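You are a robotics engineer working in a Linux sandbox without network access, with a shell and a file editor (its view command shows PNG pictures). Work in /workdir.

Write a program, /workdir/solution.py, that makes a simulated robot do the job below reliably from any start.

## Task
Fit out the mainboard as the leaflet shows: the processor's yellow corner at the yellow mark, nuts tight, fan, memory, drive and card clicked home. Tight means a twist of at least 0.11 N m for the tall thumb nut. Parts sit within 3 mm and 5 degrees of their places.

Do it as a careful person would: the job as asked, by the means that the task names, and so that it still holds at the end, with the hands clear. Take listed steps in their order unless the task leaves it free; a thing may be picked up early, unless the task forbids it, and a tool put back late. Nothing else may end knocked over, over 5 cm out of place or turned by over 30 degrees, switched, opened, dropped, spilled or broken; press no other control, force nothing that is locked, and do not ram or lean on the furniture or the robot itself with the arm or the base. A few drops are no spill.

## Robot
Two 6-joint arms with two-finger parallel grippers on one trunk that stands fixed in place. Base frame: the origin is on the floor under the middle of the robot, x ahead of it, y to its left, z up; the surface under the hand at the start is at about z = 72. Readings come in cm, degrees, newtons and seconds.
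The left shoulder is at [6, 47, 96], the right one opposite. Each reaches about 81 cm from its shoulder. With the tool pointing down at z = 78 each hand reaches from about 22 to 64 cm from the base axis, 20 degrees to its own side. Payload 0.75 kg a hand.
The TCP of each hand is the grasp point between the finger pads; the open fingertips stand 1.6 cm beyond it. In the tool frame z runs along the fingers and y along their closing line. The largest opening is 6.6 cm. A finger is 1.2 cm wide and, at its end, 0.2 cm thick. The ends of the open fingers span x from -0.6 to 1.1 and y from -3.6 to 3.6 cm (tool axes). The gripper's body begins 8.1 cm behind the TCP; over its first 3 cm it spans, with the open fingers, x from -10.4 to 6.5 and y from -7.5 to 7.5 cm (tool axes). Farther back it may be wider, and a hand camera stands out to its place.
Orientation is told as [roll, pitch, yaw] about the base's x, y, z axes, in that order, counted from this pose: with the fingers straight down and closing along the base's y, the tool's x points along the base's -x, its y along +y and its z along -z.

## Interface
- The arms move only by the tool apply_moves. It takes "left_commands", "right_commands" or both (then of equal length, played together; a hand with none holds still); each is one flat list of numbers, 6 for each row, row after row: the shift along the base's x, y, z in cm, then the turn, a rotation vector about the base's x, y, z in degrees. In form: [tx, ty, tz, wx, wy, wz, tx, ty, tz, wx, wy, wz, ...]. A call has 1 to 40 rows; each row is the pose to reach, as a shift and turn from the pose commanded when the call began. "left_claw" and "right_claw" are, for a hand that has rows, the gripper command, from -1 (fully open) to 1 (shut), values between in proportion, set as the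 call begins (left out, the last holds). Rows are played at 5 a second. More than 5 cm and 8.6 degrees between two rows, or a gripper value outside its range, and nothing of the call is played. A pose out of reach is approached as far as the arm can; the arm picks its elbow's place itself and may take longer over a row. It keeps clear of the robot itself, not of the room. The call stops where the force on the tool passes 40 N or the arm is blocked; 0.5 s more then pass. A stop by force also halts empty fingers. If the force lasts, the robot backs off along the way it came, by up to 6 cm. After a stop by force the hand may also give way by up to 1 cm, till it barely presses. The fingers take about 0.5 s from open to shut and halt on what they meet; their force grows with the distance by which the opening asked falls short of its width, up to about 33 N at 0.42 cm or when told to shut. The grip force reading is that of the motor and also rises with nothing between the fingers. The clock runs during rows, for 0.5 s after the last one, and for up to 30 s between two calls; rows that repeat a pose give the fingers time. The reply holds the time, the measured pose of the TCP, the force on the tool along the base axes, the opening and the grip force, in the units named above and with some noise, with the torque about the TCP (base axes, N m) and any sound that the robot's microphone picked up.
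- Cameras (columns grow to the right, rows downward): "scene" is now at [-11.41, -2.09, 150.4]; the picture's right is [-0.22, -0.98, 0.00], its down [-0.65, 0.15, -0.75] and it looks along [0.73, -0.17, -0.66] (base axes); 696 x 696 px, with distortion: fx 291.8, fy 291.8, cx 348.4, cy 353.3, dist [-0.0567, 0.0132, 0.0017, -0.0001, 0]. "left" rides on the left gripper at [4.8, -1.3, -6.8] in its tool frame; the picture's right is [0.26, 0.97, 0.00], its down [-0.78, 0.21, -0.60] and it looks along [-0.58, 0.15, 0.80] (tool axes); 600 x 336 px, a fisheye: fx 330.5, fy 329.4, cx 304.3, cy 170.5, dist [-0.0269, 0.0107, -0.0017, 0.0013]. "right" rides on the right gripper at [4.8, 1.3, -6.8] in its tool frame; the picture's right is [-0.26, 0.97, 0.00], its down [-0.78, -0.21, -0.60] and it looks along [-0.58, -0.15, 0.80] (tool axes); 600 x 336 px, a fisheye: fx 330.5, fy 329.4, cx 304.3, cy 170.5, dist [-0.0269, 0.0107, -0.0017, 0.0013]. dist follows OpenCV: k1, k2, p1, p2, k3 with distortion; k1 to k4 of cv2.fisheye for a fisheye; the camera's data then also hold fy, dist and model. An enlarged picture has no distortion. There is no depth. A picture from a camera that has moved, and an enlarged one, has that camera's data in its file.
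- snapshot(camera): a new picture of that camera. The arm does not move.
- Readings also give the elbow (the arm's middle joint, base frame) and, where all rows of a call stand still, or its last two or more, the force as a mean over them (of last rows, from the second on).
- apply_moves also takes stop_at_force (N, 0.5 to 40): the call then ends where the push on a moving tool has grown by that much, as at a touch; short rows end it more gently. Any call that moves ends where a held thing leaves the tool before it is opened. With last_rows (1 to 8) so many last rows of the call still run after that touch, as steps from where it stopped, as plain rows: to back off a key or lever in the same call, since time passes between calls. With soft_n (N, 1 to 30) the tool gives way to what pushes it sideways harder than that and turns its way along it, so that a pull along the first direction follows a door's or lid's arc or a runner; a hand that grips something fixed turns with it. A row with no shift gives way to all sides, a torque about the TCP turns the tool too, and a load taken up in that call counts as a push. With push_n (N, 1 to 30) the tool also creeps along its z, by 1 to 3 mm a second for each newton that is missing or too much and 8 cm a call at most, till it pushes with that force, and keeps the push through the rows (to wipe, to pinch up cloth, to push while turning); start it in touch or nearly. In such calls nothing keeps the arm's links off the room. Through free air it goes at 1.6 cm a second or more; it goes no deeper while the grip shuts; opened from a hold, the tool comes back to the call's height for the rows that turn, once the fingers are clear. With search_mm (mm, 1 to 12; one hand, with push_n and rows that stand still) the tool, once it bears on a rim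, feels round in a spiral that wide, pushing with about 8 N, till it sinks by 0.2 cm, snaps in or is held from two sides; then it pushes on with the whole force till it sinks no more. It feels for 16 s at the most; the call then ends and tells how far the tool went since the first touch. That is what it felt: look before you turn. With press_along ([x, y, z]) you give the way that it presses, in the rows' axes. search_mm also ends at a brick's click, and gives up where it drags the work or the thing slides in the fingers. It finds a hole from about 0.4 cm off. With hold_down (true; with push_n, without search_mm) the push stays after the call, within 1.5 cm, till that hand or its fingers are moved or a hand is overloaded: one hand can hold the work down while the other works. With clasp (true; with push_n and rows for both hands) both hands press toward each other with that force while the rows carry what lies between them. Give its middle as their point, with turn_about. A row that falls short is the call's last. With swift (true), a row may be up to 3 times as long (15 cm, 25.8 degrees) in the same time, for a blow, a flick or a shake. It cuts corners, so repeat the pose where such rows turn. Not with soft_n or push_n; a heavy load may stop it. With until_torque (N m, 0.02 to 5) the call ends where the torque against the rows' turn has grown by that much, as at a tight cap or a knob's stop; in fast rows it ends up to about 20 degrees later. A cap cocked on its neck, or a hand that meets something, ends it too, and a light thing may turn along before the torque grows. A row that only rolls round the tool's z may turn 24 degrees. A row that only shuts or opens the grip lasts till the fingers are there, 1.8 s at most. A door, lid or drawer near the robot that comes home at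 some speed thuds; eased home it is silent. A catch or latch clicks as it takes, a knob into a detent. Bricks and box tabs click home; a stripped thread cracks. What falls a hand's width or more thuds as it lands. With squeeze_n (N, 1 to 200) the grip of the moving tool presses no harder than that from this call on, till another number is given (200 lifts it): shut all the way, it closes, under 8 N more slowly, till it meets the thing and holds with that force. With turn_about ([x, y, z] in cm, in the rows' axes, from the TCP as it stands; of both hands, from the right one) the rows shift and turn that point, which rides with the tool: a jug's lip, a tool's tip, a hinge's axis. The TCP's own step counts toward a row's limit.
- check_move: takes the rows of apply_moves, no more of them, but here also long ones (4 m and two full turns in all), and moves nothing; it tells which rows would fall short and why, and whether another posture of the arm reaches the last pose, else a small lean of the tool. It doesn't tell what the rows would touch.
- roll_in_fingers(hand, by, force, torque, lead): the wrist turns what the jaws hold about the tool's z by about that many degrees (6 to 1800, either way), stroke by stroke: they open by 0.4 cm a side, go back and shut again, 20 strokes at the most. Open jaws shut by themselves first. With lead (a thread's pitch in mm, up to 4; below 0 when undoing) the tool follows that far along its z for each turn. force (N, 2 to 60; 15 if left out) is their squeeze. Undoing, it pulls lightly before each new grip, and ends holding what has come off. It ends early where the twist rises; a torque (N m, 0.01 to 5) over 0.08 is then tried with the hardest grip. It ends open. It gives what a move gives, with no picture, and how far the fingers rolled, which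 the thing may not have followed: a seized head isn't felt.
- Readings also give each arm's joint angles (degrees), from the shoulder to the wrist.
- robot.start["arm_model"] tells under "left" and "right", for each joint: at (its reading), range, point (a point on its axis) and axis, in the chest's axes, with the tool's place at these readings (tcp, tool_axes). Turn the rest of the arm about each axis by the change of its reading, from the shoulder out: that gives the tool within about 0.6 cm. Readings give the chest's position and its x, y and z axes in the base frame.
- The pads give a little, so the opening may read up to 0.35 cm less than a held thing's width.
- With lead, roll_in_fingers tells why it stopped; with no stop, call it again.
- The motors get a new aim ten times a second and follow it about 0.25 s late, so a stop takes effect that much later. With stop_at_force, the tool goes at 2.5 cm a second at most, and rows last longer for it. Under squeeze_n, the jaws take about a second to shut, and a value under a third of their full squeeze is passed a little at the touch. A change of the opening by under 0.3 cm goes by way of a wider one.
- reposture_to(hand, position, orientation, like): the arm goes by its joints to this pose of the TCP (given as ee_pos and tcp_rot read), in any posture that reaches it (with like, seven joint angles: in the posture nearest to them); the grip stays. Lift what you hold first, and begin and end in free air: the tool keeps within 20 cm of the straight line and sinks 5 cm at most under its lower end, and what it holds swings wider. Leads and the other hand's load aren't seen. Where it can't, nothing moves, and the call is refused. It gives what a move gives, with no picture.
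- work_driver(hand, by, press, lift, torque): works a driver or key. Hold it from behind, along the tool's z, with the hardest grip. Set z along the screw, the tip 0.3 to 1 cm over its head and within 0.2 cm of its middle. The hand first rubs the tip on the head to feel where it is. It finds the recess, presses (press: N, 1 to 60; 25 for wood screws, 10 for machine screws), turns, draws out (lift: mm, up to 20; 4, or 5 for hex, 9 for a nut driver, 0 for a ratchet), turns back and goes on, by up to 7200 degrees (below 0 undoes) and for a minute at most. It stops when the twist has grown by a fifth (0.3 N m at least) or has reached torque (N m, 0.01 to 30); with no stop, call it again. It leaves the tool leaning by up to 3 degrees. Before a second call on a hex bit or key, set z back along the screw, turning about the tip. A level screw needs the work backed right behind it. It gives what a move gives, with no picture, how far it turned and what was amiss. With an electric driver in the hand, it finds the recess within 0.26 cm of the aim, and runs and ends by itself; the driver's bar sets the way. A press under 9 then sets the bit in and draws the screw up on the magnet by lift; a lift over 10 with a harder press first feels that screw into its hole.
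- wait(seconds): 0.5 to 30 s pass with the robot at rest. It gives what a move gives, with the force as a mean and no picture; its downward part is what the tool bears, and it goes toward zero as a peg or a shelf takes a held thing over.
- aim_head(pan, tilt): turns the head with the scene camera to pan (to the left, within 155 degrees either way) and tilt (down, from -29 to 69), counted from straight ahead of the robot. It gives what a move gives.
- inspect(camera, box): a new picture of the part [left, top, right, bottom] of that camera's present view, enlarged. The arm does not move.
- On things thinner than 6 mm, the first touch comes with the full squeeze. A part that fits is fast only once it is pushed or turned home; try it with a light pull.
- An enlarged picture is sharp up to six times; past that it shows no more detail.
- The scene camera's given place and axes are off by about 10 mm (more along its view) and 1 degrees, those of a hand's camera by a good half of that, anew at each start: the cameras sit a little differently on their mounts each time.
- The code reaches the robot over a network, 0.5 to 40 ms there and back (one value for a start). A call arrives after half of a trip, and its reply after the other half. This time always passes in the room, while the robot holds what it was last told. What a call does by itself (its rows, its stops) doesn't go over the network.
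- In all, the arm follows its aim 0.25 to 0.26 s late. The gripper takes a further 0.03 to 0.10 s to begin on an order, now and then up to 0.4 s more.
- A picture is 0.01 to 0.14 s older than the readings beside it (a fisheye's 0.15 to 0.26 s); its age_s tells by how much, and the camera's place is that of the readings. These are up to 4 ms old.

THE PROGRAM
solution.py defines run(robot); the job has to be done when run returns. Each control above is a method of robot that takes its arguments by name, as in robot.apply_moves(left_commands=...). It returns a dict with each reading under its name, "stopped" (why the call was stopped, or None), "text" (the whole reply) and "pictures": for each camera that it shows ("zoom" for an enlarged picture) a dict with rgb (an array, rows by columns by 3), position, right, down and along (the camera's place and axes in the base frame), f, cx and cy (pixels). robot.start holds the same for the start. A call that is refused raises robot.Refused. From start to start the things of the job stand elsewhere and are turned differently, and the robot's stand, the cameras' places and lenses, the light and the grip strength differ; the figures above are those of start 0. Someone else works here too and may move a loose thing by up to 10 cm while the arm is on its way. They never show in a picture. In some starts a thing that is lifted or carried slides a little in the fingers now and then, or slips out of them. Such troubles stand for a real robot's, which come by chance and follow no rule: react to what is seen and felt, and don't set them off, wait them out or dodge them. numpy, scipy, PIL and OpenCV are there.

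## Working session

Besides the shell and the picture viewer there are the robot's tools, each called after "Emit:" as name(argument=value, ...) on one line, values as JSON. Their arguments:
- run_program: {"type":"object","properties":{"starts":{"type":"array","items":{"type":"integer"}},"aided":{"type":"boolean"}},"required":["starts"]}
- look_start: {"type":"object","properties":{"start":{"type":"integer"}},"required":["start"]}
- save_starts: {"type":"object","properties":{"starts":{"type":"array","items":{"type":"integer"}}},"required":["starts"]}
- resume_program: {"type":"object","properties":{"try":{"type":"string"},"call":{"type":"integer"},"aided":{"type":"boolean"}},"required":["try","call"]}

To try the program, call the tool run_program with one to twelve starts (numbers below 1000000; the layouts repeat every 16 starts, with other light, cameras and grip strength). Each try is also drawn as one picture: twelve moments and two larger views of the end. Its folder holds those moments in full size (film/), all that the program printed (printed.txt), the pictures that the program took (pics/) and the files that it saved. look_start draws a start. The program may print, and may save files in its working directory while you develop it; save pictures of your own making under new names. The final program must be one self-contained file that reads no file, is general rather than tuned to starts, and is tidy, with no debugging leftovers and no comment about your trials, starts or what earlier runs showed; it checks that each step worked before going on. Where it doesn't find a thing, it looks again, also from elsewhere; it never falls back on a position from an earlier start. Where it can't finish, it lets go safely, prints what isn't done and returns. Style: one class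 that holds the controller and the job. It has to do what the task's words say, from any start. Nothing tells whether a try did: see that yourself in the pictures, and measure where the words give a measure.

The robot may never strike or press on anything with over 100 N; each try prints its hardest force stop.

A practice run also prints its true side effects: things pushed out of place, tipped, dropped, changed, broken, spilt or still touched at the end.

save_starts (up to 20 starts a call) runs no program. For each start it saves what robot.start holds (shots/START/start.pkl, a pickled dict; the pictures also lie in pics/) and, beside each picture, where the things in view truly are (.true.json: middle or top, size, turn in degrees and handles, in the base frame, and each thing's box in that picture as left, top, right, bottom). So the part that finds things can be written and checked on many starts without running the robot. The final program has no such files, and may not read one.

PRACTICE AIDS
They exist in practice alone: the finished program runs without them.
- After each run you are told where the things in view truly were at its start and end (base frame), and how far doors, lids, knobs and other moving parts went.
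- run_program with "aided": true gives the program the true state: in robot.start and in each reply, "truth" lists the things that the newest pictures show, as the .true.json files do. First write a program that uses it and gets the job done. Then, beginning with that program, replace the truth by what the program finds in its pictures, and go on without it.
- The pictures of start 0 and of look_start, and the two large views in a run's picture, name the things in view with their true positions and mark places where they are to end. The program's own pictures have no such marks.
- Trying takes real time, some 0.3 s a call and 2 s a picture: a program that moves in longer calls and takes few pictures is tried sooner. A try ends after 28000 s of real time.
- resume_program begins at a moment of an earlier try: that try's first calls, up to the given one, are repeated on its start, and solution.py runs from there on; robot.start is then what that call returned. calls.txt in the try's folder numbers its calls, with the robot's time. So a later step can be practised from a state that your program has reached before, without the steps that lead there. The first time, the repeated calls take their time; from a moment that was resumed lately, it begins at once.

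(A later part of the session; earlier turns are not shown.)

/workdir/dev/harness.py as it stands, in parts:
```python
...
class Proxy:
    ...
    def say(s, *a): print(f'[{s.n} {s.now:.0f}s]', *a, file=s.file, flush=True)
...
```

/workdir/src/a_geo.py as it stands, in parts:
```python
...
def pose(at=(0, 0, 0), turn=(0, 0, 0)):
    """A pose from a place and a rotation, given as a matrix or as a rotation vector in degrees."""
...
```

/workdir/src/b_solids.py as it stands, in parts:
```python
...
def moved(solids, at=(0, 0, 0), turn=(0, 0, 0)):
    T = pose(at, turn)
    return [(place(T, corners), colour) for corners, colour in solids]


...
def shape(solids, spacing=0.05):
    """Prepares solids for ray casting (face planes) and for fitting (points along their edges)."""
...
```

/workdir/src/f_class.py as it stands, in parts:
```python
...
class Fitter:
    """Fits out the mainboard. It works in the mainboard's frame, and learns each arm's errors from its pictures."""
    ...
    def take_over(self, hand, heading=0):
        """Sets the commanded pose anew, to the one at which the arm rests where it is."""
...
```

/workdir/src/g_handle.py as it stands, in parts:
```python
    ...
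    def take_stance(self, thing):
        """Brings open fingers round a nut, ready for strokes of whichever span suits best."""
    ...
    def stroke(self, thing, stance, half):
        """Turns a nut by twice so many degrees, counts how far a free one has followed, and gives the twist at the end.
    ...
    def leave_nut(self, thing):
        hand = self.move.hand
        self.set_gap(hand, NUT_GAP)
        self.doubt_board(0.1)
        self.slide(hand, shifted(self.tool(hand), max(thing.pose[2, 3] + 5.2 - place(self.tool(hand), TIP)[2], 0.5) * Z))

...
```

Emit:
run_program(starts=[0,1,2,3,4,5,6,7], aided=true)

```text
start 0: the program ran to its end; ended at 14 s after 3 calls; force stops 0; side effects: none; picture: runs/051_start0/film.png
truly, at the start (base frame, cm): processor middle [47.0, 1.0, 74.4], turned -90.0 degrees; finned heatsink middle [55.7, 18.9, 74.6], turned -98.0 degrees; tall thumb nut middle [33.9, 2.1, 73.9], turned 93.0 degrees; tall thumb nut middle [45.3, 4.9, 75.1], turned 2.0 degrees; tall thumb nut middle [43.3, 12.8, 75.1], turned -12.0 degrees; tall thumb nut middle [35.0, 17.9, 73.9], turned 153.0 degrees; white heatsink fan middle [55.5, 1.0, 73.9], turned -90.0 degrees; red memory stick middle [39.9, -41.5, 75.0], turned 180.0 degrees; red memory stick middle [44.9, -41.5, 75.0], turned 180.0 degrees; plug-in drive middle [42.5, -53.0, 75.0], turned -90.0 degrees; graphics card middle [53.8, -42.0, 76.7], turned -90.0 degrees; test mainboard middle [50.3, -18.0, 75.6], turned -90.0 degrees; blue kit board middle [48.5, -18.0, 73.2], turned -90.0 degrees
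truly, at the end (base frame, cm): processor middle [47.0, 1.0, 74.4], turned -90.0 degrees; finned heatsink middle [55.7, 18.9, 74.6], turned -98.0 degrees; tall thumb nut middle [33.9, 2.1, 73.9], turned 93.0 degrees; tall thumb nut middle [45.3, 4.9, 75.1], turned 2.0 degrees; tall thumb nut middle [43.3, 12.8, 75.1], turned -12.0 degrees; tall thumb nut middle [35.0, 17.9, 73.9], turned 153.0 degrees; white heatsink fan middle [55.5, 1.0, 73.9], turned -90.0 degrees; red memory stick middle [39.9, -41.5, 75.0], turned 180.0 degrees; red memory stick middle [44.9, -41.5, 75.0], turned 180.0 degrees; plug-in drive middle [42.5, -53.0, 75.0], turned -90.0 degrees; graphics card middle [53.8, -42.0, 76.7], turned -90.0 degrees; test mainboard middle [50.3, -18.0, 75.6], turned -90.0 degrees; blue kit board middle [48.5, -18.0, 73.2], turned -90.0 degrees
13:58:34 13:58:43

start 1: the program ran to its end; ended at 14 s after 3 calls; force stops 0; side effects: none; picture: runs/051_start1/film.png
truly, at the start (base frame, cm): processor middle [42.0, 11.0, 74.4], turned -90.0 degrees; finned heatsink middle [45.5, 28.8, 74.6], turned 136.0 degrees; tall thumb nut middle [29.5, 12.1, 73.9], turned 116.0 degrees; tall thumb nut middle [39.5, 16.5, 75.1], turned 81.0 degrees; tall thumb nut middle [36.4, 18.8, 75.1], turned 89.0 degrees; tall thumb nut middle [32.7, 26.7, 75.1], turned 159.0 degrees; white heatsink fan middle [50.5, 11.0, 73.9], turned -90.0 degrees; red memory stick middle [34.9, -31.5, 75.0], turned 180.0 degrees; red memory stick middle [39.9, -31.5, 75.0], turned 180.0 degrees; plug-in drive middle [37.5, -43.0, 75.0], turned -90.0 degrees; graphics card middle [48.5, -41.2, 74.0], turned -165.0 degrees; test mainboard middle [45.3, -8.0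, 75.6], turned -90.0 degrees; blue kit board middle [43.5, -8.0, 73.2], turned -90.0 degrees
truly, at the end (base frame, cm): processor middle [42.0, 11.0, 74.4], turned -90.0 degrees; finned heatsink middle [45.5, 28.8, 74.6], turned 136.0 degrees; tall thumb nut middle [29.5, 12.1, 73.9], turned 116.0 degrees; tall thumb nut middle [39.5, 16.5, 75.1], turned 81.0 degrees; tall thumb nut middle [36.4, 18.8, 75.1], turned 89.0 degrees; tall thumb nut middle [32.7, 26.7, 75.1], turned 159.0 degrees; white heatsink fan middle [50.5, 11.0, 73.9], turned -90.0 degrees; red memory stick middle [34.9, -31.5, 75.0], turned 180.0 degrees; red memory stick middle [39.9, -31.5, 75.0], turned 180.0 degrees; plug-in drive middle [37.5, -43.0, 75.0], turned -90.0 degrees; graphics card middle [48.5, -41.2, 74.0], turned -165.0 degrees; test mainboard middle [45.3, -8.0, 75.6], turned -90.0 degrees; blue kit board middle [43.5, -8.0, 73.2], turned -90.0 degrees
13:59:11 13:59:19

start 2: the program ran to its end; ended at 14 s after 3 calls; force stops 0; side effects: none; picture: runs/051_start2/film.png
truly, at the start (base frame, cm): processor middle [47.0, 21.0, 74.4], turned -90.0 degrees; finned heatsink middle [53.7, 40.1, 74.6], turned -72.0 degrees; tall thumb nut middle [34.7, 21.3, 73.9], turned -133.0 degrees; tall thumb nut middle [42.4, 24.2, 75.1], turned -109.0 degrees; tall thumb nut middle [44.2, 29.6, 75.1], turned -151.0 degrees; tall thumb nut middle [33.4, 39.2, 73.9], turned 175.0 degrees; white heatsink fan middle [55.5, 21.0, 73.9], turned -90.0 degrees; red memory stick middle [39.9, -21.5, 75.0], turned 180.0 degrees; red memory stick middle [44.9, -21.5, 75.0], turned 180.0 degrees; plug-in drive middle [42.5, -33.0, 75.0], turned -90.0 degrees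; graphics card middle [51.7, -26.4, 74.9], turned -95.0 degrees; test mainboard middle [50.3, 2.0, 75.6], turned -90.0 degrees; blue kit board middle [48.5, 2.0, 73.2], turned -90.0 degrees; mainboard leaflet middle [74.5, 14.8, 85.7], turned -93.0 degrees
truly, at the end (base frame, cm): processor middle [47.0, 21.0, 74.4], turned -90.0 degrees; finned heatsink middle [53.7, 40.1, 74.6], turned -72.0 degrees; tall thumb nut middle [34.7, 21.3, 73.9], turned -133.0 degrees; tall thumb nut middle [42.4, 24.2, 75.1], turned -109.0 degrees; tall thumb nut middle [44.2, 29.6, 75.1], turned -151.0 degrees; tall thumb nut middle [33.4, 39.2, 73.9], turned 175.0 degrees; white heatsink fan middle [55.5, 21.0, 73.9], turned -90.0 degrees; red memory stick middle [39.9, -21.5, 75.0], turned 180.0 degrees; red memory stick middle [44.9, -21.5, 75.0], turned 180.0 degrees; plug-in drive middle [42.5, -33.0, 75.0], turned -90.0 degrees; graphics card middle [51.7, -26.4, 74.9], turned -95.0 degrees; test mainboard middle [50.3, 2.0, 75.6], turned -90.0 degrees; blue kit board middle [48.5, 2.0, 73.2], turned -90.0 degrees; mainboard leaflet middle [74.5, 14.8, 85.7], turned -93.0 degrees
13:59:12 13:59:21

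start 3: the program ran to its end; ended at 14 s after 3 calls; force stops 0; side effects: none; picture: runs/051_start3/film.png
truly, at the start (base frame, cm): processor middle [37.0, 16.0, 74.4], turned -90.0 degrees; finned heatsink middle [45.8, 36.6, 74.5], turned -30.0 degrees; tall thumb nut middle [32.5, 12.5, 75.1], turned 167.0 degrees; tall thumb nut middle [25.2, 19.0, 73.9], turned 167.0 degrees; tall thumb nut middle [31.6, 25.9, 75.1], turned 144.0 degrees; tall thumb nut middle [33.0, 37.1, 73.9], turned -74.0 degrees; white heatsink fan middle [45.5, 16.0, 73.9], turned -90.0 degrees; red memory stick middle [29.9, -26.5, 75.0], turned 180.0 degrees; red memory stick middle [34.9, -26.5, 75.0], turned 180.0 degrees; plug-in drive middle [32.5, -38.0, 75.0], turned -90.0 degrees; graphics card middle [43.8, -27.0, 76.7], turned -90.0 degrees; test mainboard middle [40.3, -3.0, 75.6], turned -90.0 degrees; blue kit board middle [38.5, -3.0, 73.2], turned -90.0 degrees; mainboard leaflet middle [64.3, 7.6, 85.7], turned -89.0 degrees
truly, at the end (base frame, cm): processor middle [37.0, 16.0, 74.4], turned -90.0 degrees; finned heatsink middle [45.8, 36.6, 74.5], turned -30.0 degrees; tall thumb nut middle [32.5, 12.5, 75.1], turned 167.0 degrees; tall thumb nut middle [25.2, 19.0, 73.9], turned 167.0 degrees; tall thumb nut middle [31.6, 25.9, 75.1], turned 144.0 degrees; tall thumb nut middle [33.0, 37.1, 73.9], turned -74.0 degrees; white heatsink fan middle [45.5, 16.0, 73.9], turned -90.0 degrees; red memory stick middle [29.9, -26.5, 75.0], turned 180.0 degrees; red memory stick middle [34.9, -26.5, 75.0], turned 180.0 degrees; plug-in drive middle [32.5, -38.0, 75.0], turned -90.0 degrees; graphics card middle [43.8, -27.0, 76.7], turned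 -90.0 degrees; test mainboard middle [40.3, -3.0, 75.6], turned -90.0 degrees; blue kit board middle [38.5, -3.0, 73.2], turned -90.0 degrees; mainboard leaflet middle [64.3, 7.6, 85.7], turned -89.0 degrees
13:58:34 13:58:43

start 4: the program ran to its end; ended at 14 s after 3 calls; force stops 0; side effects: none; picture: runs/051_start4/film.png
truly, at the start (base frame, cm): processor middle [42.0, 16.0, 74.4], turned -90.0 degrees; finned heatsink middle [39.2, 38.6, 74.1], turned 146.0 degrees; tall thumb nut middle [37.4, 13.1, 75.1], turned 144.0 degrees; tall thumb nut middle [34.1, 15.7, 75.1], turned -172.0 degrees; tall thumb nut middle [29.0, 25.7, 73.9], turned -62.0 degrees; tall thumb nut middle [30.3, 31.9, 73.9], turned -45.0 degrees; white heatsink fan middle [52.3, 15.4, 73.9], turned 47.0 degrees; red memory stick middle [34.9, -26.5, 75.0], turned 180.0 degrees; red memory stick middle [39.9, -26.5, 75.0], turned 180.0 degrees; plug-in drive middle [37.5, -38.0, 75.0], turned -90.0 degrees; graphics card middle [48.8, -27.0, 76.7], turned -90.0 degrees; test mainboard middle [45.3, -3.0, 75.6], turned -90.0 degrees; blue kit board middle [43.5, -3.0, 73.2], turned -90.0 degrees; mainboard leaflet middle [68.7, 8.9, 85.7], turned -91.0 degrees
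truly, at the end (base frame, cm): processor middle [42.0, 16.0, 74.4], turned -90.0 degrees; finned heatsink middle [39.2, 38.6, 74.1], turned 146.0 degrees; tall thumb nut middle [37.4, 13.1, 75.1], turned 144.0 degrees; tall thumb nut middle [34.1, 15.7, 75.1], turned -172.0 degrees; tall thumb nut middle [29.0, 25.7, 73.9], turned -62.0 degrees; tall thumb nut middle [30.3, 31.9, 73.9], turned -45.0 degrees; white heatsink fan middle [52.3, 15.4, 73.9], turned 47.0 degrees; red memory stick middle [34.9, -26.5, 75.0], turned 180.0 degrees; red memory stick middle [39.9, -26.5, 75.0], turned 180.0 degrees; plug-in drive middle [37.5, -38.0, 75.0], turned -90.0 degrees; graphics card middle [48.8, -27.0, 76.7], turned -90.0 degrees; test mainboard middle [45.3, -3.0, 75.6], turned -90.0 degrees; blue kit board middle [43.5, -3.0, 73.2], turned -90.0 degrees; mainboard leaflet middle [68.7, 8.9, 85.7], turned -91.0 degrees
13:59:09 13:59:17

start 5: the program ran to its end; ended at 14 s after 3 calls; force stops 0; side effects: none; picture: runs/051_start5/film.png
truly, at the start (base frame, cm): processor middle [47.0, 21.0, 74.4], turned -90.0 degrees; finned heatsink middle [49.9, 40.6, 74.6], turned -40.0 degrees; tall thumb nut middle [33.9, 15.9, 73.9], turned 9.0 degrees; tall thumb nut middle [43.8, 26.7, 75.1], turned -79.0 degrees; tall thumb nut middle [34.2, 28.4, 73.9], turned 176.0 degrees; tall thumb nut middle [33.9, 35.9, 73.9], turned 72.0 degrees; white heatsink fan middle [54.2, 20.9, 73.9], turned -113.0 degrees; red memory stick middle [39.9, -21.5, 75.0], turned 180.0 degrees; red memory stick middle [44.9, -21.5, 75.0], turned 180.0 degrees; plug-in drive middle [42.5, -33.0, 75.0], turned -90.0 degrees; graphics card middle [56.8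, -24.5, 76.7], turned -124.0 degrees; test mainboard middle [50.3, 2.0, 75.6], turned -90.0 degrees; blue kit board middle [48.5, 2.0, 73.2], turned -90.0 degrees
truly, at the end (base frame, cm): processor middle [47.0, 21.0, 74.4], turned -90.0 degrees; finned heatsink middle [49.9, 40.6, 74.6], turned -40.0 degrees; tall thumb nut middle [33.9, 15.9, 73.9], turned 9.0 degrees; tall thumb nut middle [43.8, 26.7, 75.1], turned -79.0 degrees; tall thumb nut middle [34.2, 28.4, 73.9], turned 176.0 degrees; tall thumb nut middle [33.9, 35.9, 73.9], turned 72.0 degrees; white heatsink fan middle [54.2, 20.9, 73.9], turned -113.0 degrees; red memory stick middle [39.9, -21.5, 75.0], turned 180.0 degrees; red memory stick middle [44.9, -21.5, 75.0], turned 180.0 degrees; plug-in drive middle [42.5, -33.0, 75.0], turned -90.0 degrees; graphics card middle [56.8, -24.5, 76.7], turned -124.0 degrees; test mainboard middle [50.3, 2.0, 75.6], turned -90.0 degrees; blue kit board middle [48.5, 2.0, 73.2], turned -90.0 degrees
13:58:35 13:58:44

start 6: the program ran to its end; ended at 14 s after 3 calls; force stops 0; side effects: none; picture: runs/051_start6/film.png
truly, at the start (base frame, cm): processor middle [37.0, 6.0, 74.4], turned -90.0 degrees; finned heatsink middle [28.9, 28.0, 74.2], turned 164.0 degrees; tall thumb nut middle [32.5, 3.2, 75.1], turned -141.0 degrees; tall thumb nut middle [24.8, 11.5, 73.9], turned 70.0 degrees; tall thumb nut middle [29.5, 15.4, 75.1], turned -90.0 degrees; tall thumb nut middle [23.8, 20.2, 73.9], turned -11.0 degrees; white heatsink fan middle [47.2, 8.3, 73.9], turned 102.0 degrees; red memory stick middle [29.9, -36.5, 75.0], turned 180.0 degrees; red memory stick middle [34.9, -36.5, 75.0], turned 180.0 degrees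; plug-in drive middle [32.5, -48.0, 75.0], turned -90.0 degrees; graphics card middle [41.4, -42.1, 76.7], turned 75.0 degrees; test mainboard middle [40.3, -13.0, 75.6], turned -90.0 degrees; blue kit board middle [38.5, -13.0, 73.2], turned -90.0 degrees; mainboard leaflet middle [63.5, 0.0, 85.7], turned -92.0 degrees; computer mouse middle [65.4, -40.9, 74.1], turned -94.0 degrees; memory module middle [83.9, -13.2, 91.6], turned -90.0 degrees
truly, at the end (base frame, cm): processor middle [37.0, 6.0, 74.4], turned -90.0 degrees; finned heatsink middle [28.9, 28.0, 74.2], turned 164.0 degrees; tall thumb nut middle [32.5, 3.2, 75.1], turned -141.0 degrees; tall thumb nut middle [24.8, 11.5, 73.9], turned 70.0 degrees; tall thumb nut middle [29.5, 15.4, 75.1], turned -90.0 degrees; tall thumb nut middle [23.8, 20.2, 73.9], turned -11.0 degrees; white heatsink fan middle [47.2, 8.3, 73.9], turned 102.0 degrees; red memory stick middle [29.9, -36.5, 75.0], turned 180.0 degrees; red memory stick middle [34.9, -36.5, 75.0], turned 180.0 degrees; plug-in drive middle [32.5, -48.0, 75.0], turned -90.0 degrees; graphics card middle [41.4, -42.1, 76.7], turned 75.0 degrees; test mainboard middle [40.3, -13.0, 75.6], turned -90.0 degrees; blue kit board middle [38.5, -13.0, 73.2], turned -90.0 degrees; mainboard leaflet middle [63.5, 0.0, 85.7], turned -92.0 degrees; computer mouse middle [65.4, -40.9, 74.1], turned -94.0 degrees; memory module middle [83.9, -13.2, 91.6], turned -90.0 degrees
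13:58:35 13:58:45

start 7: the program ran to its end; ended at 14 s after 3 calls; force stops 0; side effects: none; picture: runs/051_start7/film.png
truly, at the start (base frame, cm): processor middle [37.0, 16.0, 74.4], turned -90.0 degrees; finned heatsink middle [39.8, 36.8, 74.5], turned 116.0 degrees; tall thumb nut middle [23.8, 14.3, 73.9], turned -173.0 degrees; tall thumb nut middle [35.0, 20.4, 75.1], turned -40.0 degrees; tall thumb nut middle [34.2, 24.1, 75.1], turned 175.0 degrees; tall thumb nut middle [24.0, 31.7, 73.9], turned 157.0 degrees; white heatsink fan middle [45.5, 16.0, 73.9], turned -90.0 degrees; red memory stick middle [29.9, -26.5, 75.0], turned -180.0 degrees; red memory stick middle [34.9, -26.5, 75.0], turned -180.0 degrees; plug-in drive middle [32.5, -38.0, 75.0], turned -90.0 degrees; graphics card middle [42.8, -32.6, 75.2], turned 109.0 degrees; test mainboard middle [40.3, -3.0, 75.6], turned -90.0 degrees; blue kit board middle [38.5, -3.0, 73.2], turned -90.0 degrees; mainboard leaflet middle [64.5, 8.8, 85.7], turned -93.0 degrees
truly, at the end (base frame, cm): processor middle [37.0, 16.0, 74.4], turned -90.0 degrees; finned heatsink middle [39.8, 36.8, 74.5], turned 116.0 degrees; tall thumb nut middle [23.8, 14.3, 73.9], turned -173.0 degrees; tall thumb nut middle [35.0, 20.4, 75.1], turned -40.0 degrees; tall thumb nut middle [34.2, 24.1, 75.1], turned 175.0 degrees; tall thumb nut middle [24.0, 31.7, 73.9], turned 157.0 degrees; white heatsink fan middle [45.5, 16.0, 73.9], turned -90.0 degrees; red memory stick middle [29.9, -26.5, 75.0], turned -180.0 degrees; red memory stick middle [34.9, -26.5, 75.0], turned -180.0 degrees; plug-in drive middle [32.5, -38.0, 75.0], turned -90.0 degrees; graphics card middle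 [42.8, -32.6, 75.2], turned 109.0 degrees; test mainboard middle [40.3, -3.0, 75.6], turned -90.0 degrees; blue kit board middle [38.5, -3.0, 73.2], turned -90.0 degrees; mainboard leaflet middle [64.5, 8.8, 85.7], turned -93.0 degrees
13:59:11 13:59:19
```

Emit:
run_program(starts=[8], aided=true)

```text
start 8: the program ran to its end; ended at 14 s after 3 calls; force stops 0; side effects: none; picture: runs/052_start8/film.png
truly, at the start (base frame, cm): processor middle [42.0, 11.0, 74.4], turned -90.0 degrees; finned heatsink middle [36.9, 32.3, 74.4], turned 25.0 degrees; tall thumb nut middle [36.8, 10.7, 75.1], turned -32.0 degrees; tall thumb nut middle [32.5, 13.6, 75.1], turned -15.0 degrees; tall thumb nut middle [38.7, 19.7, 75.1], turned -11.0 degrees; tall thumb nut middle [32.5, 22.6, 75.1], turned 150.0 degrees; white heatsink fan middle [50.5, 11.0, 73.9], turned -90.0 degrees; red memory stick middle [34.9, -31.5, 75.0], turned 180.0 degrees; red memory stick middle [39.9, -31.5, 75.0], turned 180.0 degrees; plug-in drive middle [37.5, -43.0, 75.0], turned -90.0 degrees; graphics card middle [47.6, -33.1, 75.2], turned -97.0 degrees; test mainboard middle [45.3, -8.0, 75.6], turned -90.0 degrees; blue kit board middle [43.5, -8.0, 73.2], turned -90.0 degrees; mainboard leaflet middle [70.8, 4.4, 85.7], turned -94.0 degrees
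truly, at the end (base frame, cm): processor middle [42.0, 11.0, 74.4], turned -90.0 degrees; finned heatsink middle [36.9, 32.3, 74.4], turned 25.0 degrees; tall thumb nut middle [36.8, 10.7, 75.1], turned -32.0 degrees; tall thumb nut middle [32.5, 13.6, 75.1], turned -15.0 degrees; tall thumb nut middle [38.7, 19.7, 75.1], turned -11.0 degrees; tall thumb nut middle [32.5, 22.6, 75.1], turned 150.0 degrees; white heatsink fan middle [50.5, 11.0, 73.9], turned -90.0 degrees; red memory stick middle [34.9, -31.5, 75.0], turned 180.0 degrees; red memory stick middle [39.9, -31.5, 75.0], turned 180.0 degrees; plug-in drive middle [37.5, -43.0, 75.0], turned -90.0 degrees; graphics card middle [47.6, -33.1, 75.2], turned -97.0 degrees; test mainboard middle [45.3, -8.0, 75.6], turned -90.0 degrees; blue kit board middle [43.5, -8.0, 73.2], turned -90.0 degrees; mainboard leaflet middle [70.8, 4.4, 85.7], turned -94.0 degrees
14:00:01 14:00:10
```

```bash
cd /workdir; ls runs/050_start52/pics | tail -12; ls runs/050_start35/pics | tail -6; python - <<'P'
import cv2,glob
import numpy as np
a=cv2.imread(sorted(glob.glob('/workdir/runs/050_start35/pics/*zoom*.png'))[-1]); b=cv2.imread(sorted(glob.glob('/workdir/runs/050_start52/pics/*right.png'))[-1])
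print(a.shape,b.shape)
b=cv2.resize(b,None,fx=a.shape[0]/b.shape[0],fy=a.shape[0]/b.shape[0])
cv2.imwrite('/workdir/view/m.png',np.hstack([a,b]))
P
```

```text
635_right.json
635_right.png
639_right.json
639_right.png
645_right.json
645_right.png
649_right.json
649_right.png
653_right.json
653_right.png
657_right.json
657_right.png
819_right.json
819_right.png
823_right.json
823_right.png
828_zoom.json
828_zoom.png
(600, 600, 3) (336, 600, 3)
```

View /workdir/view/m.png

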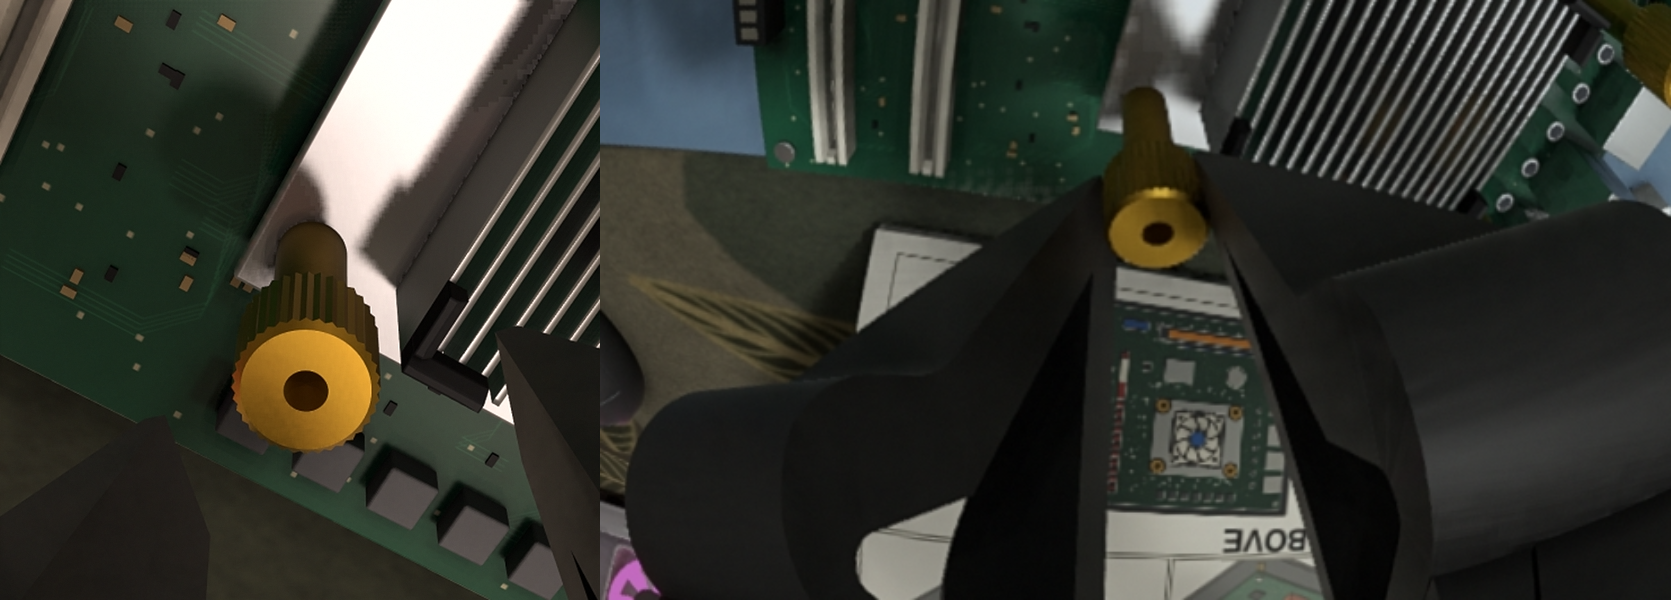

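View /workdir/view/leaf.png

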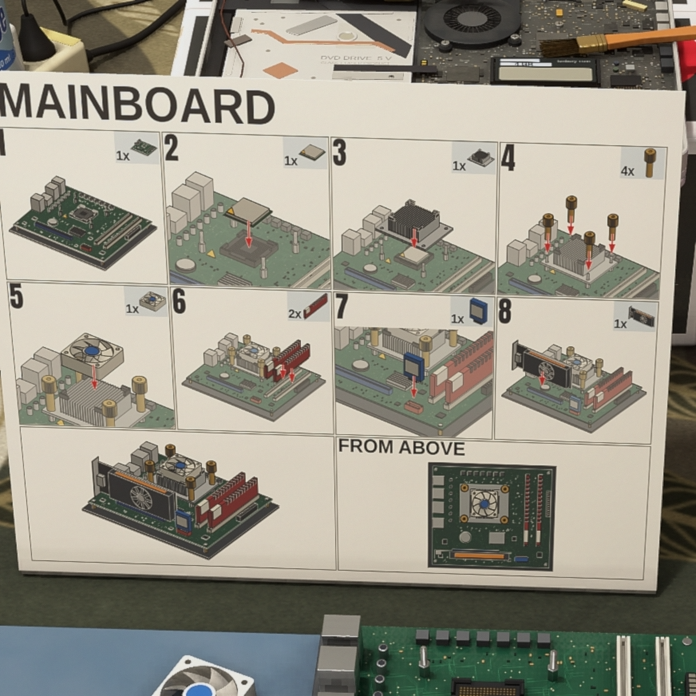

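```bash
cd /workdir; cat > dev/rounds.py <<'P'
def _rounds(self, nuts):
    def yaw(t):
        r = self.nut_truth(t)
        return r[1] if r else np.nan
    key = (lambda t: (lambda x, y: (x * y < 0, x))(*(t.pose[:2, 3] - SOCKET))) if self.cross else (lambda t: (lambda x, y: (x > 0, y * x < 0))(*(t.pose[:2, 3] - SOCKET)))
    nuts = sorted(nuts, key=key); moved = {id(t): 99 for t in nuts}
    for rnd in range(5):
        for t in nuts:
            if rnd > 1 and moved[id(t)] < 3.5 and t.pose[0, 3] > SOCKET[0]: continue
            try:
                st = self.take_stance(t); ys = [yaw(t)]; tw = []
                for k in range(9):
                    self.robot.watch = False; tw.append(self.stroke(t, st, SHORT - 1)); self.robot.watch = True
                    ys.append(yaw(t)); d = -((np.diff(ys) + 180) % 360 - 180)
                    if (d < 10).sum() >= 3: break
                moved[id(t)] = d.sum()
                self.say('ROUND', rnd, (t.pose[:2, 3] - SOCKET).round(), st.hand.side, st.lean, 'turned', d, 'twist', np.round(tw, 2), 'idle', np.median(t.idle).round(2))
                self.leave_nut(t)
            except Exception as e:
                self.say('MISHAP', traceback.format_exc()); self.take_over(self.move.hand); self.leave_nut(t)
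            if self.reply['time_s'] > 1230: break
        if self.reply['time_s'] > 1230: break
    for t in nuts: t.tight = True
Fitter.tighten = _rounds
P
cat > solution.py <<'P'
exec(open('/workdir/dev/harness.py').read())
exec(open('/workdir/dev/rounds.py').read())
def run(robot):
    R=Proxy(robot); R.say('wall', time.strftime('%X')); f=Fitter(R); f.cap=1300; f.only=['processor','heatsink','nut']; R.watch=True
    f.cross = [t for t in robot.start['truth'] if t['name']=='test mainboard'][0]['centre'][1] > -15
    f.run(); R.say('wall', time.strftime('%X'))
    pickle.dump(R.log,open('log.pkl','wb'))
P
python -c "
exec(open('/workdir/solution.py').read())"
```

```text
(no output)
```

Emit:
run_program(starts=[3,44,60,52], aided=true)

```text
start 3: the program ran to its end; ended at 1067 s after 616 calls; force stops 0; side effects: none; picture: runs/053_start3/film.png
truly, at the start (base frame, cm): processor middle [37.0, 16.0, 74.4], turned -90.0 degrees; finned heatsink middle [45.8, 36.6, 74.5], turned -30.0 degrees; tall thumb nut middle [32.5, 12.5, 75.1], turned 167.0 degrees; tall thumb nut middle [25.2, 19.0, 73.9], turned 167.0 degrees; tall thumb nut middle [31.6, 25.9, 75.1], turned 144.0 degrees; tall thumb nut middle [33.0, 37.1, 73.9], turned -74.0 degrees; white heatsink fan middle [45.5, 16.0, 73.9], turned -90.0 degrees; red memory stick middle [29.9, -26.5, 75.0], turned 180.0 degrees; red memory stick middle [34.9, -26.5, 75.0], turned 180.0 degrees; plug-in drive middle [32.5, -38.0, 75.0], turned -90.0 degrees; graphics card middle [43.8, -27.0, 76.7], turned -90.0 degrees; test mainboard middle [40.3, -3.0, 75.6], turned -90.0 degrees; blue kit board middle [38.5, -3.0, 73.2], turned -90.0 degrees; mainboard leaflet middle [64.3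, 7.6, 85.7], turned -89.0 degrees
truly, at the end (base frame, cm): finned heatsink middle [43.0, -1.5, 77.5], turned 89.0 degrees; tall thumb nut middle [45.9, 2.4, 78.4], turned -128.0 degrees; tall thumb nut middle [39.9, -5.4, 78.4], turned -116.0 degrees; tall thumb nut middle [45.9, -5.4, 78.4], turned 180.0 degrees; tall thumb nut middle [39.9, 2.4, 78.4], turned 44.0 degrees; white heatsink fan middle [45.5, 16.0, 73.9], turned -90.0 degrees; red memory stick middle [29.9, -26.5, 75.0], turned 180.0 degrees; red memory stick middle [34.9, -26.5, 75.0], turned 180.0 degrees; plug-in drive middle [32.5, -38.0, 75.0], turned -90.0 degrees; graphics card middle [43.8, -27.0, 76.7], turned -90.0 degrees; laptop battery middle [28.0, -64.0, 72.8], turned -89.0 degrees; solid state drive middle [37.0, -60.0, 72.7], turned -92.0 degrees; blue brush middle [27.0, 71.3, 72.3], turned -82.0 degrees; blue parts tray middle [32.5, -71.0, 72.9], turned -90.0 degrees; plastic spudger middle [31.0, 71.0, 72.2], turned -94.0 degrees; solid state drive middle [37.0, -71.5, 72.7], turned -87.0 degrees
Not fitted: fan, stick, stick, drive, card

start 44: the program ran to its end; ended at 1150 s after 691 calls; force stops 0; side effects: none; picture: runs/053_start44/film.png
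truly, at the start (base frame, cm): processor middle [37.0, 1.0, 74.4], turned -90.0 degrees; finned heatsink middle [46.6, 15.3, 74.6], turned 15.0 degrees; tall thumb nut middle [24.7, 0.4, 73.9], turned 51.0 degrees; tall thumb nut middle [23.9, 7.8, 73.9], turned -114.0 degrees; tall thumb nut middle [32.7, 14.8, 75.1], turned -4.0 degrees; tall thumb nut middle [24.8, 17.5, 73.9], turned 79.0 degrees; white heatsink fan middle [44.1, 2.9, 73.9], turned 26.0 degrees; red memory stick middle [29.9, -41.5, 75.0], turned -180.0 degrees; red memory stick middle [34.9, -41.5, 75.0], turned -180.0 degrees; plug-in drive middle [32.5, -53.0, 75.0], turned -90.0 degrees; graphics card middle [43.8, -42.0, 76.7], turned -90.0 degrees; test mainboard middle [40.3, -18.0, 75.6], turned -90.0 degrees; blue kit board middle [38.5, -18.0, 73.2], turned -90.0 degrees; mainboard leaflet middle [66.0, -4.7, 85.7], turned -94.0 degrees
truly, at the end (base frame, cm): finned heatsink middle [42.5, -16.7, 77.5], turned 90.0 degrees; tall thumb nut middle [45.4, -12.8, 78.4], turned 141.0 degrees; tall thumb nut middle [39.4, -20.6, 78.4], turned -50.0 degrees; tall thumb nut middle [45.4, -20.6, 78.4], turned -165.0 degrees; tall thumb nut middle [39.4, -12.8, 78.4], turned 96.0 degrees; white heatsink fan middle [44.1, 2.9, 73.9], turned 26.0 degrees; red memory stick middle [29.9, -41.5, 75.0], turned -180.0 degrees; red memory stick middle [34.9, -41.5, 75.0], turned -180.0 degrees; plug-in drive middle [32.5, -53.0, 75.0], turned -90.0 degrees; graphics card middle [43.8, -42.0, 76.7], turned -90.0 degrees; blue brush middle [27.0, 56.3, 72.3], turned -82.0 degrees; plastic spudger middle [31.0, 56.0, 72.2], turned -94.0 degrees; alcohol pad middle [39.0, 55.0, 73.4], turned -90.0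 degrees; solid state drive middle [37.0, -75.0, 72.7], turned -92.0 degrees; blue kit board middle [38.5, -18.0, 73.2], turned -90.0 degrees; test mainboard middle [39.8, -18.1, 75.6], turned -91.0 degrees
Not fitted: fan, stick, stick, drive, card

start 60: the program ran to its end; ended at 1226 s after 747 calls; force stops 0; side effects: none; picture: runs/053_start60/film.png
truly, at the start (base frame, cm): processor middle [37.0, 1.0, 74.4], turned -90.0 degrees; finned heatsink middle [46.6, 15.3, 74.6], turned 15.0 degrees; tall thumb nut middle [24.7, 0.4, 73.9], turned 51.0 degrees; tall thumb nut middle [23.9, 7.8, 73.9], turned -114.0 degrees; tall thumb nut middle [32.7, 14.8, 75.1], turned -4.0 degrees; tall thumb nut middle [24.8, 17.5, 73.9], turned 79.0 degrees; white heatsink fan middle [44.1, 2.9, 73.9], turned 26.0 degrees; red memory stick middle [29.9, -41.5, 75.0], turned 180.0 degrees; red memory stick middle [34.9, -41.5, 75.0], turned 180.0 degrees; plug-in drive middle [32.5, -53.0, 75.0], turned -90.0 degrees; graphics card middle [43.8, -42.0, 76.7], turned -90.0 degrees; test mainboard middle [40.3, -18.0, 75.6], turned -90.0 degrees; blue kit board middle [38.5, -18.0, 73.2], turned -90.0 degrees; computer mouse middle [65.4, -45.9, 74.1], turned -94.0 degrees; mainboard leaflet middle [66.0, -4.7, 85.7], turned -94.0 degrees
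truly, at the end (base frame, cm): finned heatsink middle [42.7, -16.6, 77.5], turned 90.0 degrees; tall thumb nut middle [45.6, -12.7, 78.4], turned -115.0 degrees; tall thumb nut middle [39.6, -20.5, 78.4], turned 139.0 degrees; tall thumb nut middle [45.6, -20.5, 78.4], turned -160.0 degrees; tall thumb nut middle [39.6, -12.7, 78.4], turned 116.0 degrees; white heatsink fan middle [44.1, 2.9, 73.9], turned 26.0 degrees; red memory stick middle [29.9, -41.5, 75.0], turned 180.0 degrees; red memory stick middle [34.9, -41.5, 75.0], turned 180.0 degrees; plug-in drive middle [32.5, -53.0, 75.0], turned -90.0 degrees; graphics card middle [43.8, -42.0, 76.7], turned -90.0 degrees; blue brush middle [27.0, 56.3, 72.3], turned -82.0 degrees; plastic spudger middle [31.0, 56.0, 72.2], turned -94.0 degrees; alcohol pad middle [39.0, 55.0, 73.4], turned -90.0 degrees; blue kit board middle [38.5, -18.0, 73.2], turned -90.0 degrees; test mainboard middle [40.0, -18.0, 75.6], turned -90.0 degrees; solid state drive middle [37.0, -75.0, 72.7], turned -92.0 degrees
Fitting the processor: the processor doesn't go home
Fitting the processor: stopped in row 4 (right hand): the held thing left the tool; the commanded pose is now the measured one
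Fitting the processor: the fingers missed the processor
Fitting the nut: the nut doesn't go home
Fitting the nut: the nut doesn't go home
Not fitted: fan, stick, stick, drive, card

start 52: the program ran to its end; ended at 1154 s after 657 calls; force stops 0; side effects: none; picture: runs/053_start52/film.png
truly, at the start (base frame, cm): processor middle [42.0, 16.0, 74.4], turned -90.0 degrees; finned heatsink middle [39.2, 38.6, 74.1], turned 146.0 degrees; tall thumb nut middle [37.4, 13.1, 75.1], turned 144.0 degrees; tall thumb nut middle [34.1, 15.7, 75.1], turned -172.0 degrees; tall thumb nut middle [29.0, 25.7, 73.9], turned -62.0 degrees; tall thumb nut middle [30.3, 31.9, 73.9], turned -45.0 degrees; white heatsink fan middle [52.3, 15.4, 73.9], turned 47.0 degrees; red memory stick middle [34.9, -26.5, 75.0], turned -180.0 degrees; red memory stick middle [39.9, -26.5, 75.0], turned -180.0 degrees; plug-in drive middle [37.5, -38.0, 75.0], turned -90.0 degrees; graphics card middle [48.8, -27.0, 76.7], turned -90.0 degrees; test mainboard middle [45.3, -3.0, 75.6], turned -90.0 degrees; blue kit board middle [43.5, -3.0, 73.2], turned -90.0 degrees; mainboard leaflet middle [68.7, 8.9, 85.7], turned -91.0 degrees
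truly, at the end (base frame, cm): finned heatsink middle [47.8, -1.4, 77.5], turned -90.0 degrees; tall thumb nut middle [50.7, -5.3, 78.4], turned 134.0 degrees; tall thumb nut middle [50.8, 2.5, 78.4], turned -143.0 degrees; tall thumb nut middle [44.7, -5.2, 78.4], turned -64.0 degrees; tall thumb nut middle [44.8, 2.6, 78.4], turned 63.0 degrees; white heatsink fan middle [52.3, 15.4, 73.9], turned 47.0 degrees; red memory stick middle [34.9, -26.5, 75.0], turned 180.0 degrees; red memory stick middle [39.9, -26.5, 75.0], turned 180.0 degrees; plug-in drive middle [37.5, -38.0, 75.0], turned -90.0 degrees; graphics card middle [48.8, -27.0, 76.7], turned -90.0 degrees; laptop battery middle [33.0, -64.0, 72.8], turned -89.0 degrees; solid state drive middle [42.0, -60.0, 72.7], turned -92.0 degrees; blue brush middle [32.0, 71.3, 72.3], turned -82.0 degrees; plastic spudger middle [36.0, 71.0, 72.2], turned -94.0 degrees; blue parts tray middle [37.5, -71.0, 72.9], turned -90.0 degrees; alcohol pad middle [44.0, 70.0, 73.4], turned -90.0 degrees
Not fitted: fan, stick, stick, drive, card
```

```bash
cd /workdir; for s in 3 44 60 52; do echo "=== $s"; grep -E "ROUND|MISHAP" runs/053_start$s/log.txt | cut -c1-220; done
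```

```text
=== 3
[350 691s] ROUND 0 [-3. -4.] right 3 turned [28. 10.  3.  3.  1.] twist [ 0.1   0.03 -0.05  0.02  0.02] idle -0.04
[369 721s] ROUND 0 [3. 4.] left 9 turned [ 1. -0. -0.] twist [0.08 0.09 0.09] idle -0.06
[395 750s] ROUND 0 [-3.  4.] left 3 turned [37. 33.  5.  8.  3.] twist [0.   0.06 0.07 0.13 0.03] idle -0.04
[416 782s] ROUND 0 [ 3. -4.] right 9 turned [-0.  1. -0.] twist [0.02 0.03 0.02] idle -0.01
[438 806s] ROUND 1 [-3. -4.] right 3 turned [15.  4.  2.  1.] twist [0.09 0.03 0.01 0.02] idle -0.04
[457 836s] ROUND 1 [3. 4.] left 9 turned [ 1. -0. -0.] twist [0.07 0.13 0.14] idle -0.06
[475 856s] ROUND 1 [-3.  4.] left 3 turned [ 3. -0. -0.] twist [-0.02 -0.    0.04] idle -0.04
[494 885s] ROUND 1 [ 3. -4.] right 9 turned [-0.  1. -0.] twist [0.03 0.03 0.03] idle -0.01
[512 906s] ROUND 2 [-3. -4.] right 3 turned [ 1. -0.  1.] twist [0.01 0.04 0.  ] idle -0.04
[534 940s] ROUND 2 [-3.  4.] left 3 turned [ 1. -0.  4.] twist [-0.04  0.03  0.02] idle -0.04
[553 969s] ROUND 3 [-3. -4.] right 3 turned [ 1. -0. -0.] twist [ 0.    0.01 -0.01] idle -0.04
[572 999s] ROUND 3 [-3.  4.] left 3 turned [ 1. -0. -0.] twist [ 0.04 -0.03  0.02] idle -0.04
[591 1028s] ROUND 4 [-3. -4.] right 3 turned [ 1. -0. -0.] twist [ 0.05 -0.    0.  ] idle -0.04
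[610 1057s] ROUND 4 [-3.  4.] left 3 turned [ 1. -0. -0.] twist [-0.02  0.01  0.02] idle -0.04
=== 44
[395 796s] ROUND 0 [-3. -4.] right 0 turned [26. 27. 25.  1.  1.  1.] twist [0.05 0.24 0.27 0.27 0.27 0.27] idle 0.05
[429 836s] ROUND 0 [-3.  4.] right 0 turned [37. 34. 26. 10.  1.  1.  1.] twist [-0.01  0.06  0.16  0.18  0.02  0.23  0.17] idle -0.04
[451 865s] ROUND 0 [3. 4.] right 3 turned [32.  4.  6. -0.] twist [0.18 0.18 0.07 0.06] idle -0.01
[477 894s] ROUND 0 [ 3. -4.] right 0 turned [33. 22.  3.  1.  1.] twist [0.1  0.27 0.2  0.27 0.23] idle -0.04
[495 914s] ROUND 1 [-3. -4.] right 0 turned [ 1. -0.  1.] twist [0.1  0.06 0.05] idle 0.05
[513 934s] ROUND 1 [-3.  4.] right 0 turned [ 1. -0. -0.] twist [0.27 0.21 0.29] idle -0.04
[535 960s] ROUND 1 [3. 4.] right 3 turned [14.  1.  1.  1.] twist [0.11 0.14 0.1  0.13] idle -0.01
[553 980s] ROUND 1 [ 3. -4.] right 0 turned [ 2. -0.  1.] twist [0.13 0.13 0.13] idle -0.04
[571 1001s] ROUND 2 [-3. -4.] right 0 turned [-0.  1. -0.] twist [0.1  0.26 0.19] idle 0.05
[589 1021s] ROUND 2 [-3.  4.] right 0 turned [-0. -0. -0.] twist [0.19 0.11 0.16] idle -0.04
[607 1043s] ROUND 2 [3. 4.] right 3 turned [-0.  1.  1.] twist [0.13 0.16 0.13] idle -0.01
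[625 1064s] ROUND 3 [-3. -4.] right 0 turned [ 1.  3. -0.] twist [0.22 0.27 0.08] idle 0.05
[647 1089s] ROUND 3 [-3.  4.] right 0 turned [-0.  1. -0.] twist [ 0.08  0.05 -0.  ] idle -0.04
[665 1111s] ROUND 4 [-3. -4.] right 0 turned [ 1. -0. -0.] twist [0.19 0.1  0.13] idle 0.05
[685 1139s] ROUND 4 [-3.  4.] right 0 turned [-0.  1. -0.] twist [0.14 0.15 0.19] idle -0.04
=== 60
[37 86s] MISHAP the processor doesn't go home
[42 93s] MISHAP stopped in row 4 (right hand): the held thing left the tool; the commanded pose is now the measured one
[57 128s] MISHAP the fingers missed the processor
[157 324s] MISHAP the nut doesn't go home
[170 343s] MISHAP the nut doesn't go home
[446 870s] ROUND 0 [-3. -4.] right 0 turned [37.  7. 15. -0.  1.] twist [0.11 0.16 0.17 0.11 0.17] idle -0.08
[472 899s] ROUND 0 [-3.  4.] right 0 turned [39. 33.  5.  1.  1.] twist [0.1  0.23 0.13 0.09 0.09] idle -0.03
[494 924s] ROUND 0 [3. 4.] right 3 turned [26.  2.  1. -0.] twist [0.17 0.15 0.11 0.12] idle 0.0
[520 953s] ROUND 0 [ 3. -4.] right 0 turned [23. 17.  1.  2.  1.] twist [0.19 0.06 0.05 0.19 0.14] idle -0.03
[538 974s] ROUND 1 [-3. -4.] right 0 turned [1. 1. 1.] twist [0.15 0.13 0.12] idle -0.08
[556 995s] ROUND 1 [-3.  4.] right 0 turned [ 1. -0. -0.] twist [0.07 0.05 0.05] idle -0.03
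[574 1017s] ROUND 1 [3. 4.] right 3 turned [5. 4. 2.] twist [0.07 0.09 0.02] idle 0.0
[592 1038s] ROUND 1 [ 3. -4.] right 0 turned [ 2.  8. -0.] twist [0.06 0.27 0.18] idle -0.03
[610 1059s] ROUND 2 [-3. -4.] right 0 turned [-0. -0.  1.] twist [0.02 0.14 0.03] idle -0.08
[628 1079s] ROUND 2 [-3.  4.] right 0 turned [-0.  1. -0.] twist [0.05 0.05 0.04] idle -0.03
[646 1102s] ROUND 2 [3. 4.] right 3 turned [1. 1. 1.] twist [0.04 0.01 0.02] idle 0.0
[664 1123s] ROUND 2 [ 3. -4.] right 0 turned [ 1. -0.  1.] twist [0.22 0.16 0.19] idle -0.03
[682 1143s] ROUND 3 [-3. -4.] right 0 turned [-0.  1.  4.] twist [0.1  0.15 0.34] idle -0.08
[700 1164s] ROUND 3 [-3.  4.] right 0 turned [-0.  1. -0.] twist [0.2  0.26 0.21] idle -0.03
[723 1194s] ROUND 4 [-3. -4.] right 0 turned [-0.  1. -0.] twist [0.2  0.27 0.11] idle -0.08
[741 1216s] ROUND 4 [-3.  4.] right 0 turned [ 1. -0. -0.] twist [0.09 0.06 0.06] idle -0.03
=== 52
[349 717s] ROUND 0 [-3. -4.] right 6 turned [29. 25.  6.  1.  2.] twist [0.15 0.19 0.11 0.08 0.09] idle -0.02
[368 747s] ROUND 0 [3. 4.] left 18 turned [3. 3. 8.] twist [0.14 0.12 0.04] idle -0.01
[398 782s] ROUND 0 [-3.  4.] left 9 turned [35. 33. 28.  3.  1.  1.] twist [-0.01  0.1   0.14  0.15  0.21  0.13] idle -0.05
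[417 812s] ROUND 0 [ 3. -4.] right 12 turned [ 1.  1. -0.] twist [0.2  0.16 0.12] idle -0.03
[435 834s] ROUND 1 [-3. -4.] right 6 turned [6. 2. 1.] twist [0.04 0.03 0.1 ] idle -0.02
[458 868s] ROUND 1 [3. 4.] left 18 turned [18.  3.  3.  2.] twist [0.1  0.12 0.03 0.04] idle -0.01
[476 889s] ROUND 1 [-3.  4.] left 9 turned [3. 1. 2.] twist [0.06 0.09 0.05] idle -0.05
[496 921s] ROUND 1 [ 3. -4.] right 12 turned [1. 1. 1.] twist [0.14 0.09 0.13] idle -0.03
[514 942s] ROUND 2 [-3. -4.] right 6 turned [-0.  1. -0.] twist [0.11 0.08 0.08] idle -0.02
[536 976s] ROUND 2 [3. 4.] left 18 turned [2. 1. 1.] twist [ 0.    0.01 -0.  ] idle -0.01
[554 998s] ROUND 2 [-3.  4.] left 9 turned [1. 1. 1.] twist [0.06 0.03 0.06] idle -0.05
[573 1027s] ROUND 3 [-3. -4.] right 6 turned [-0.  1. -0.] twist [0.13 0.1  0.12] idle -0.02
[592 1057s] ROUND 3 [3. 4.] left 18 turned [ 1. -0.  1.] twist [ 0.04 -0.01  0.05] idle -0.01
[612 1082s] ROUND 3 [-3.  4.] left 9 turned [ 1. -0.  1.] twist [0.04 0.05 0.05] idle -0.05
[631 1111s] ROUND 4 [-3. -4.] right 6 turned [ 1. -0.  1.] twist [0.13 0.14 0.11] idle -0.02
[651 1143s] ROUND 4 [-3.  4.] left 9 turned [ 1.  1. -0.] twist [0.08 0.09 0.06] idle -0.05
```

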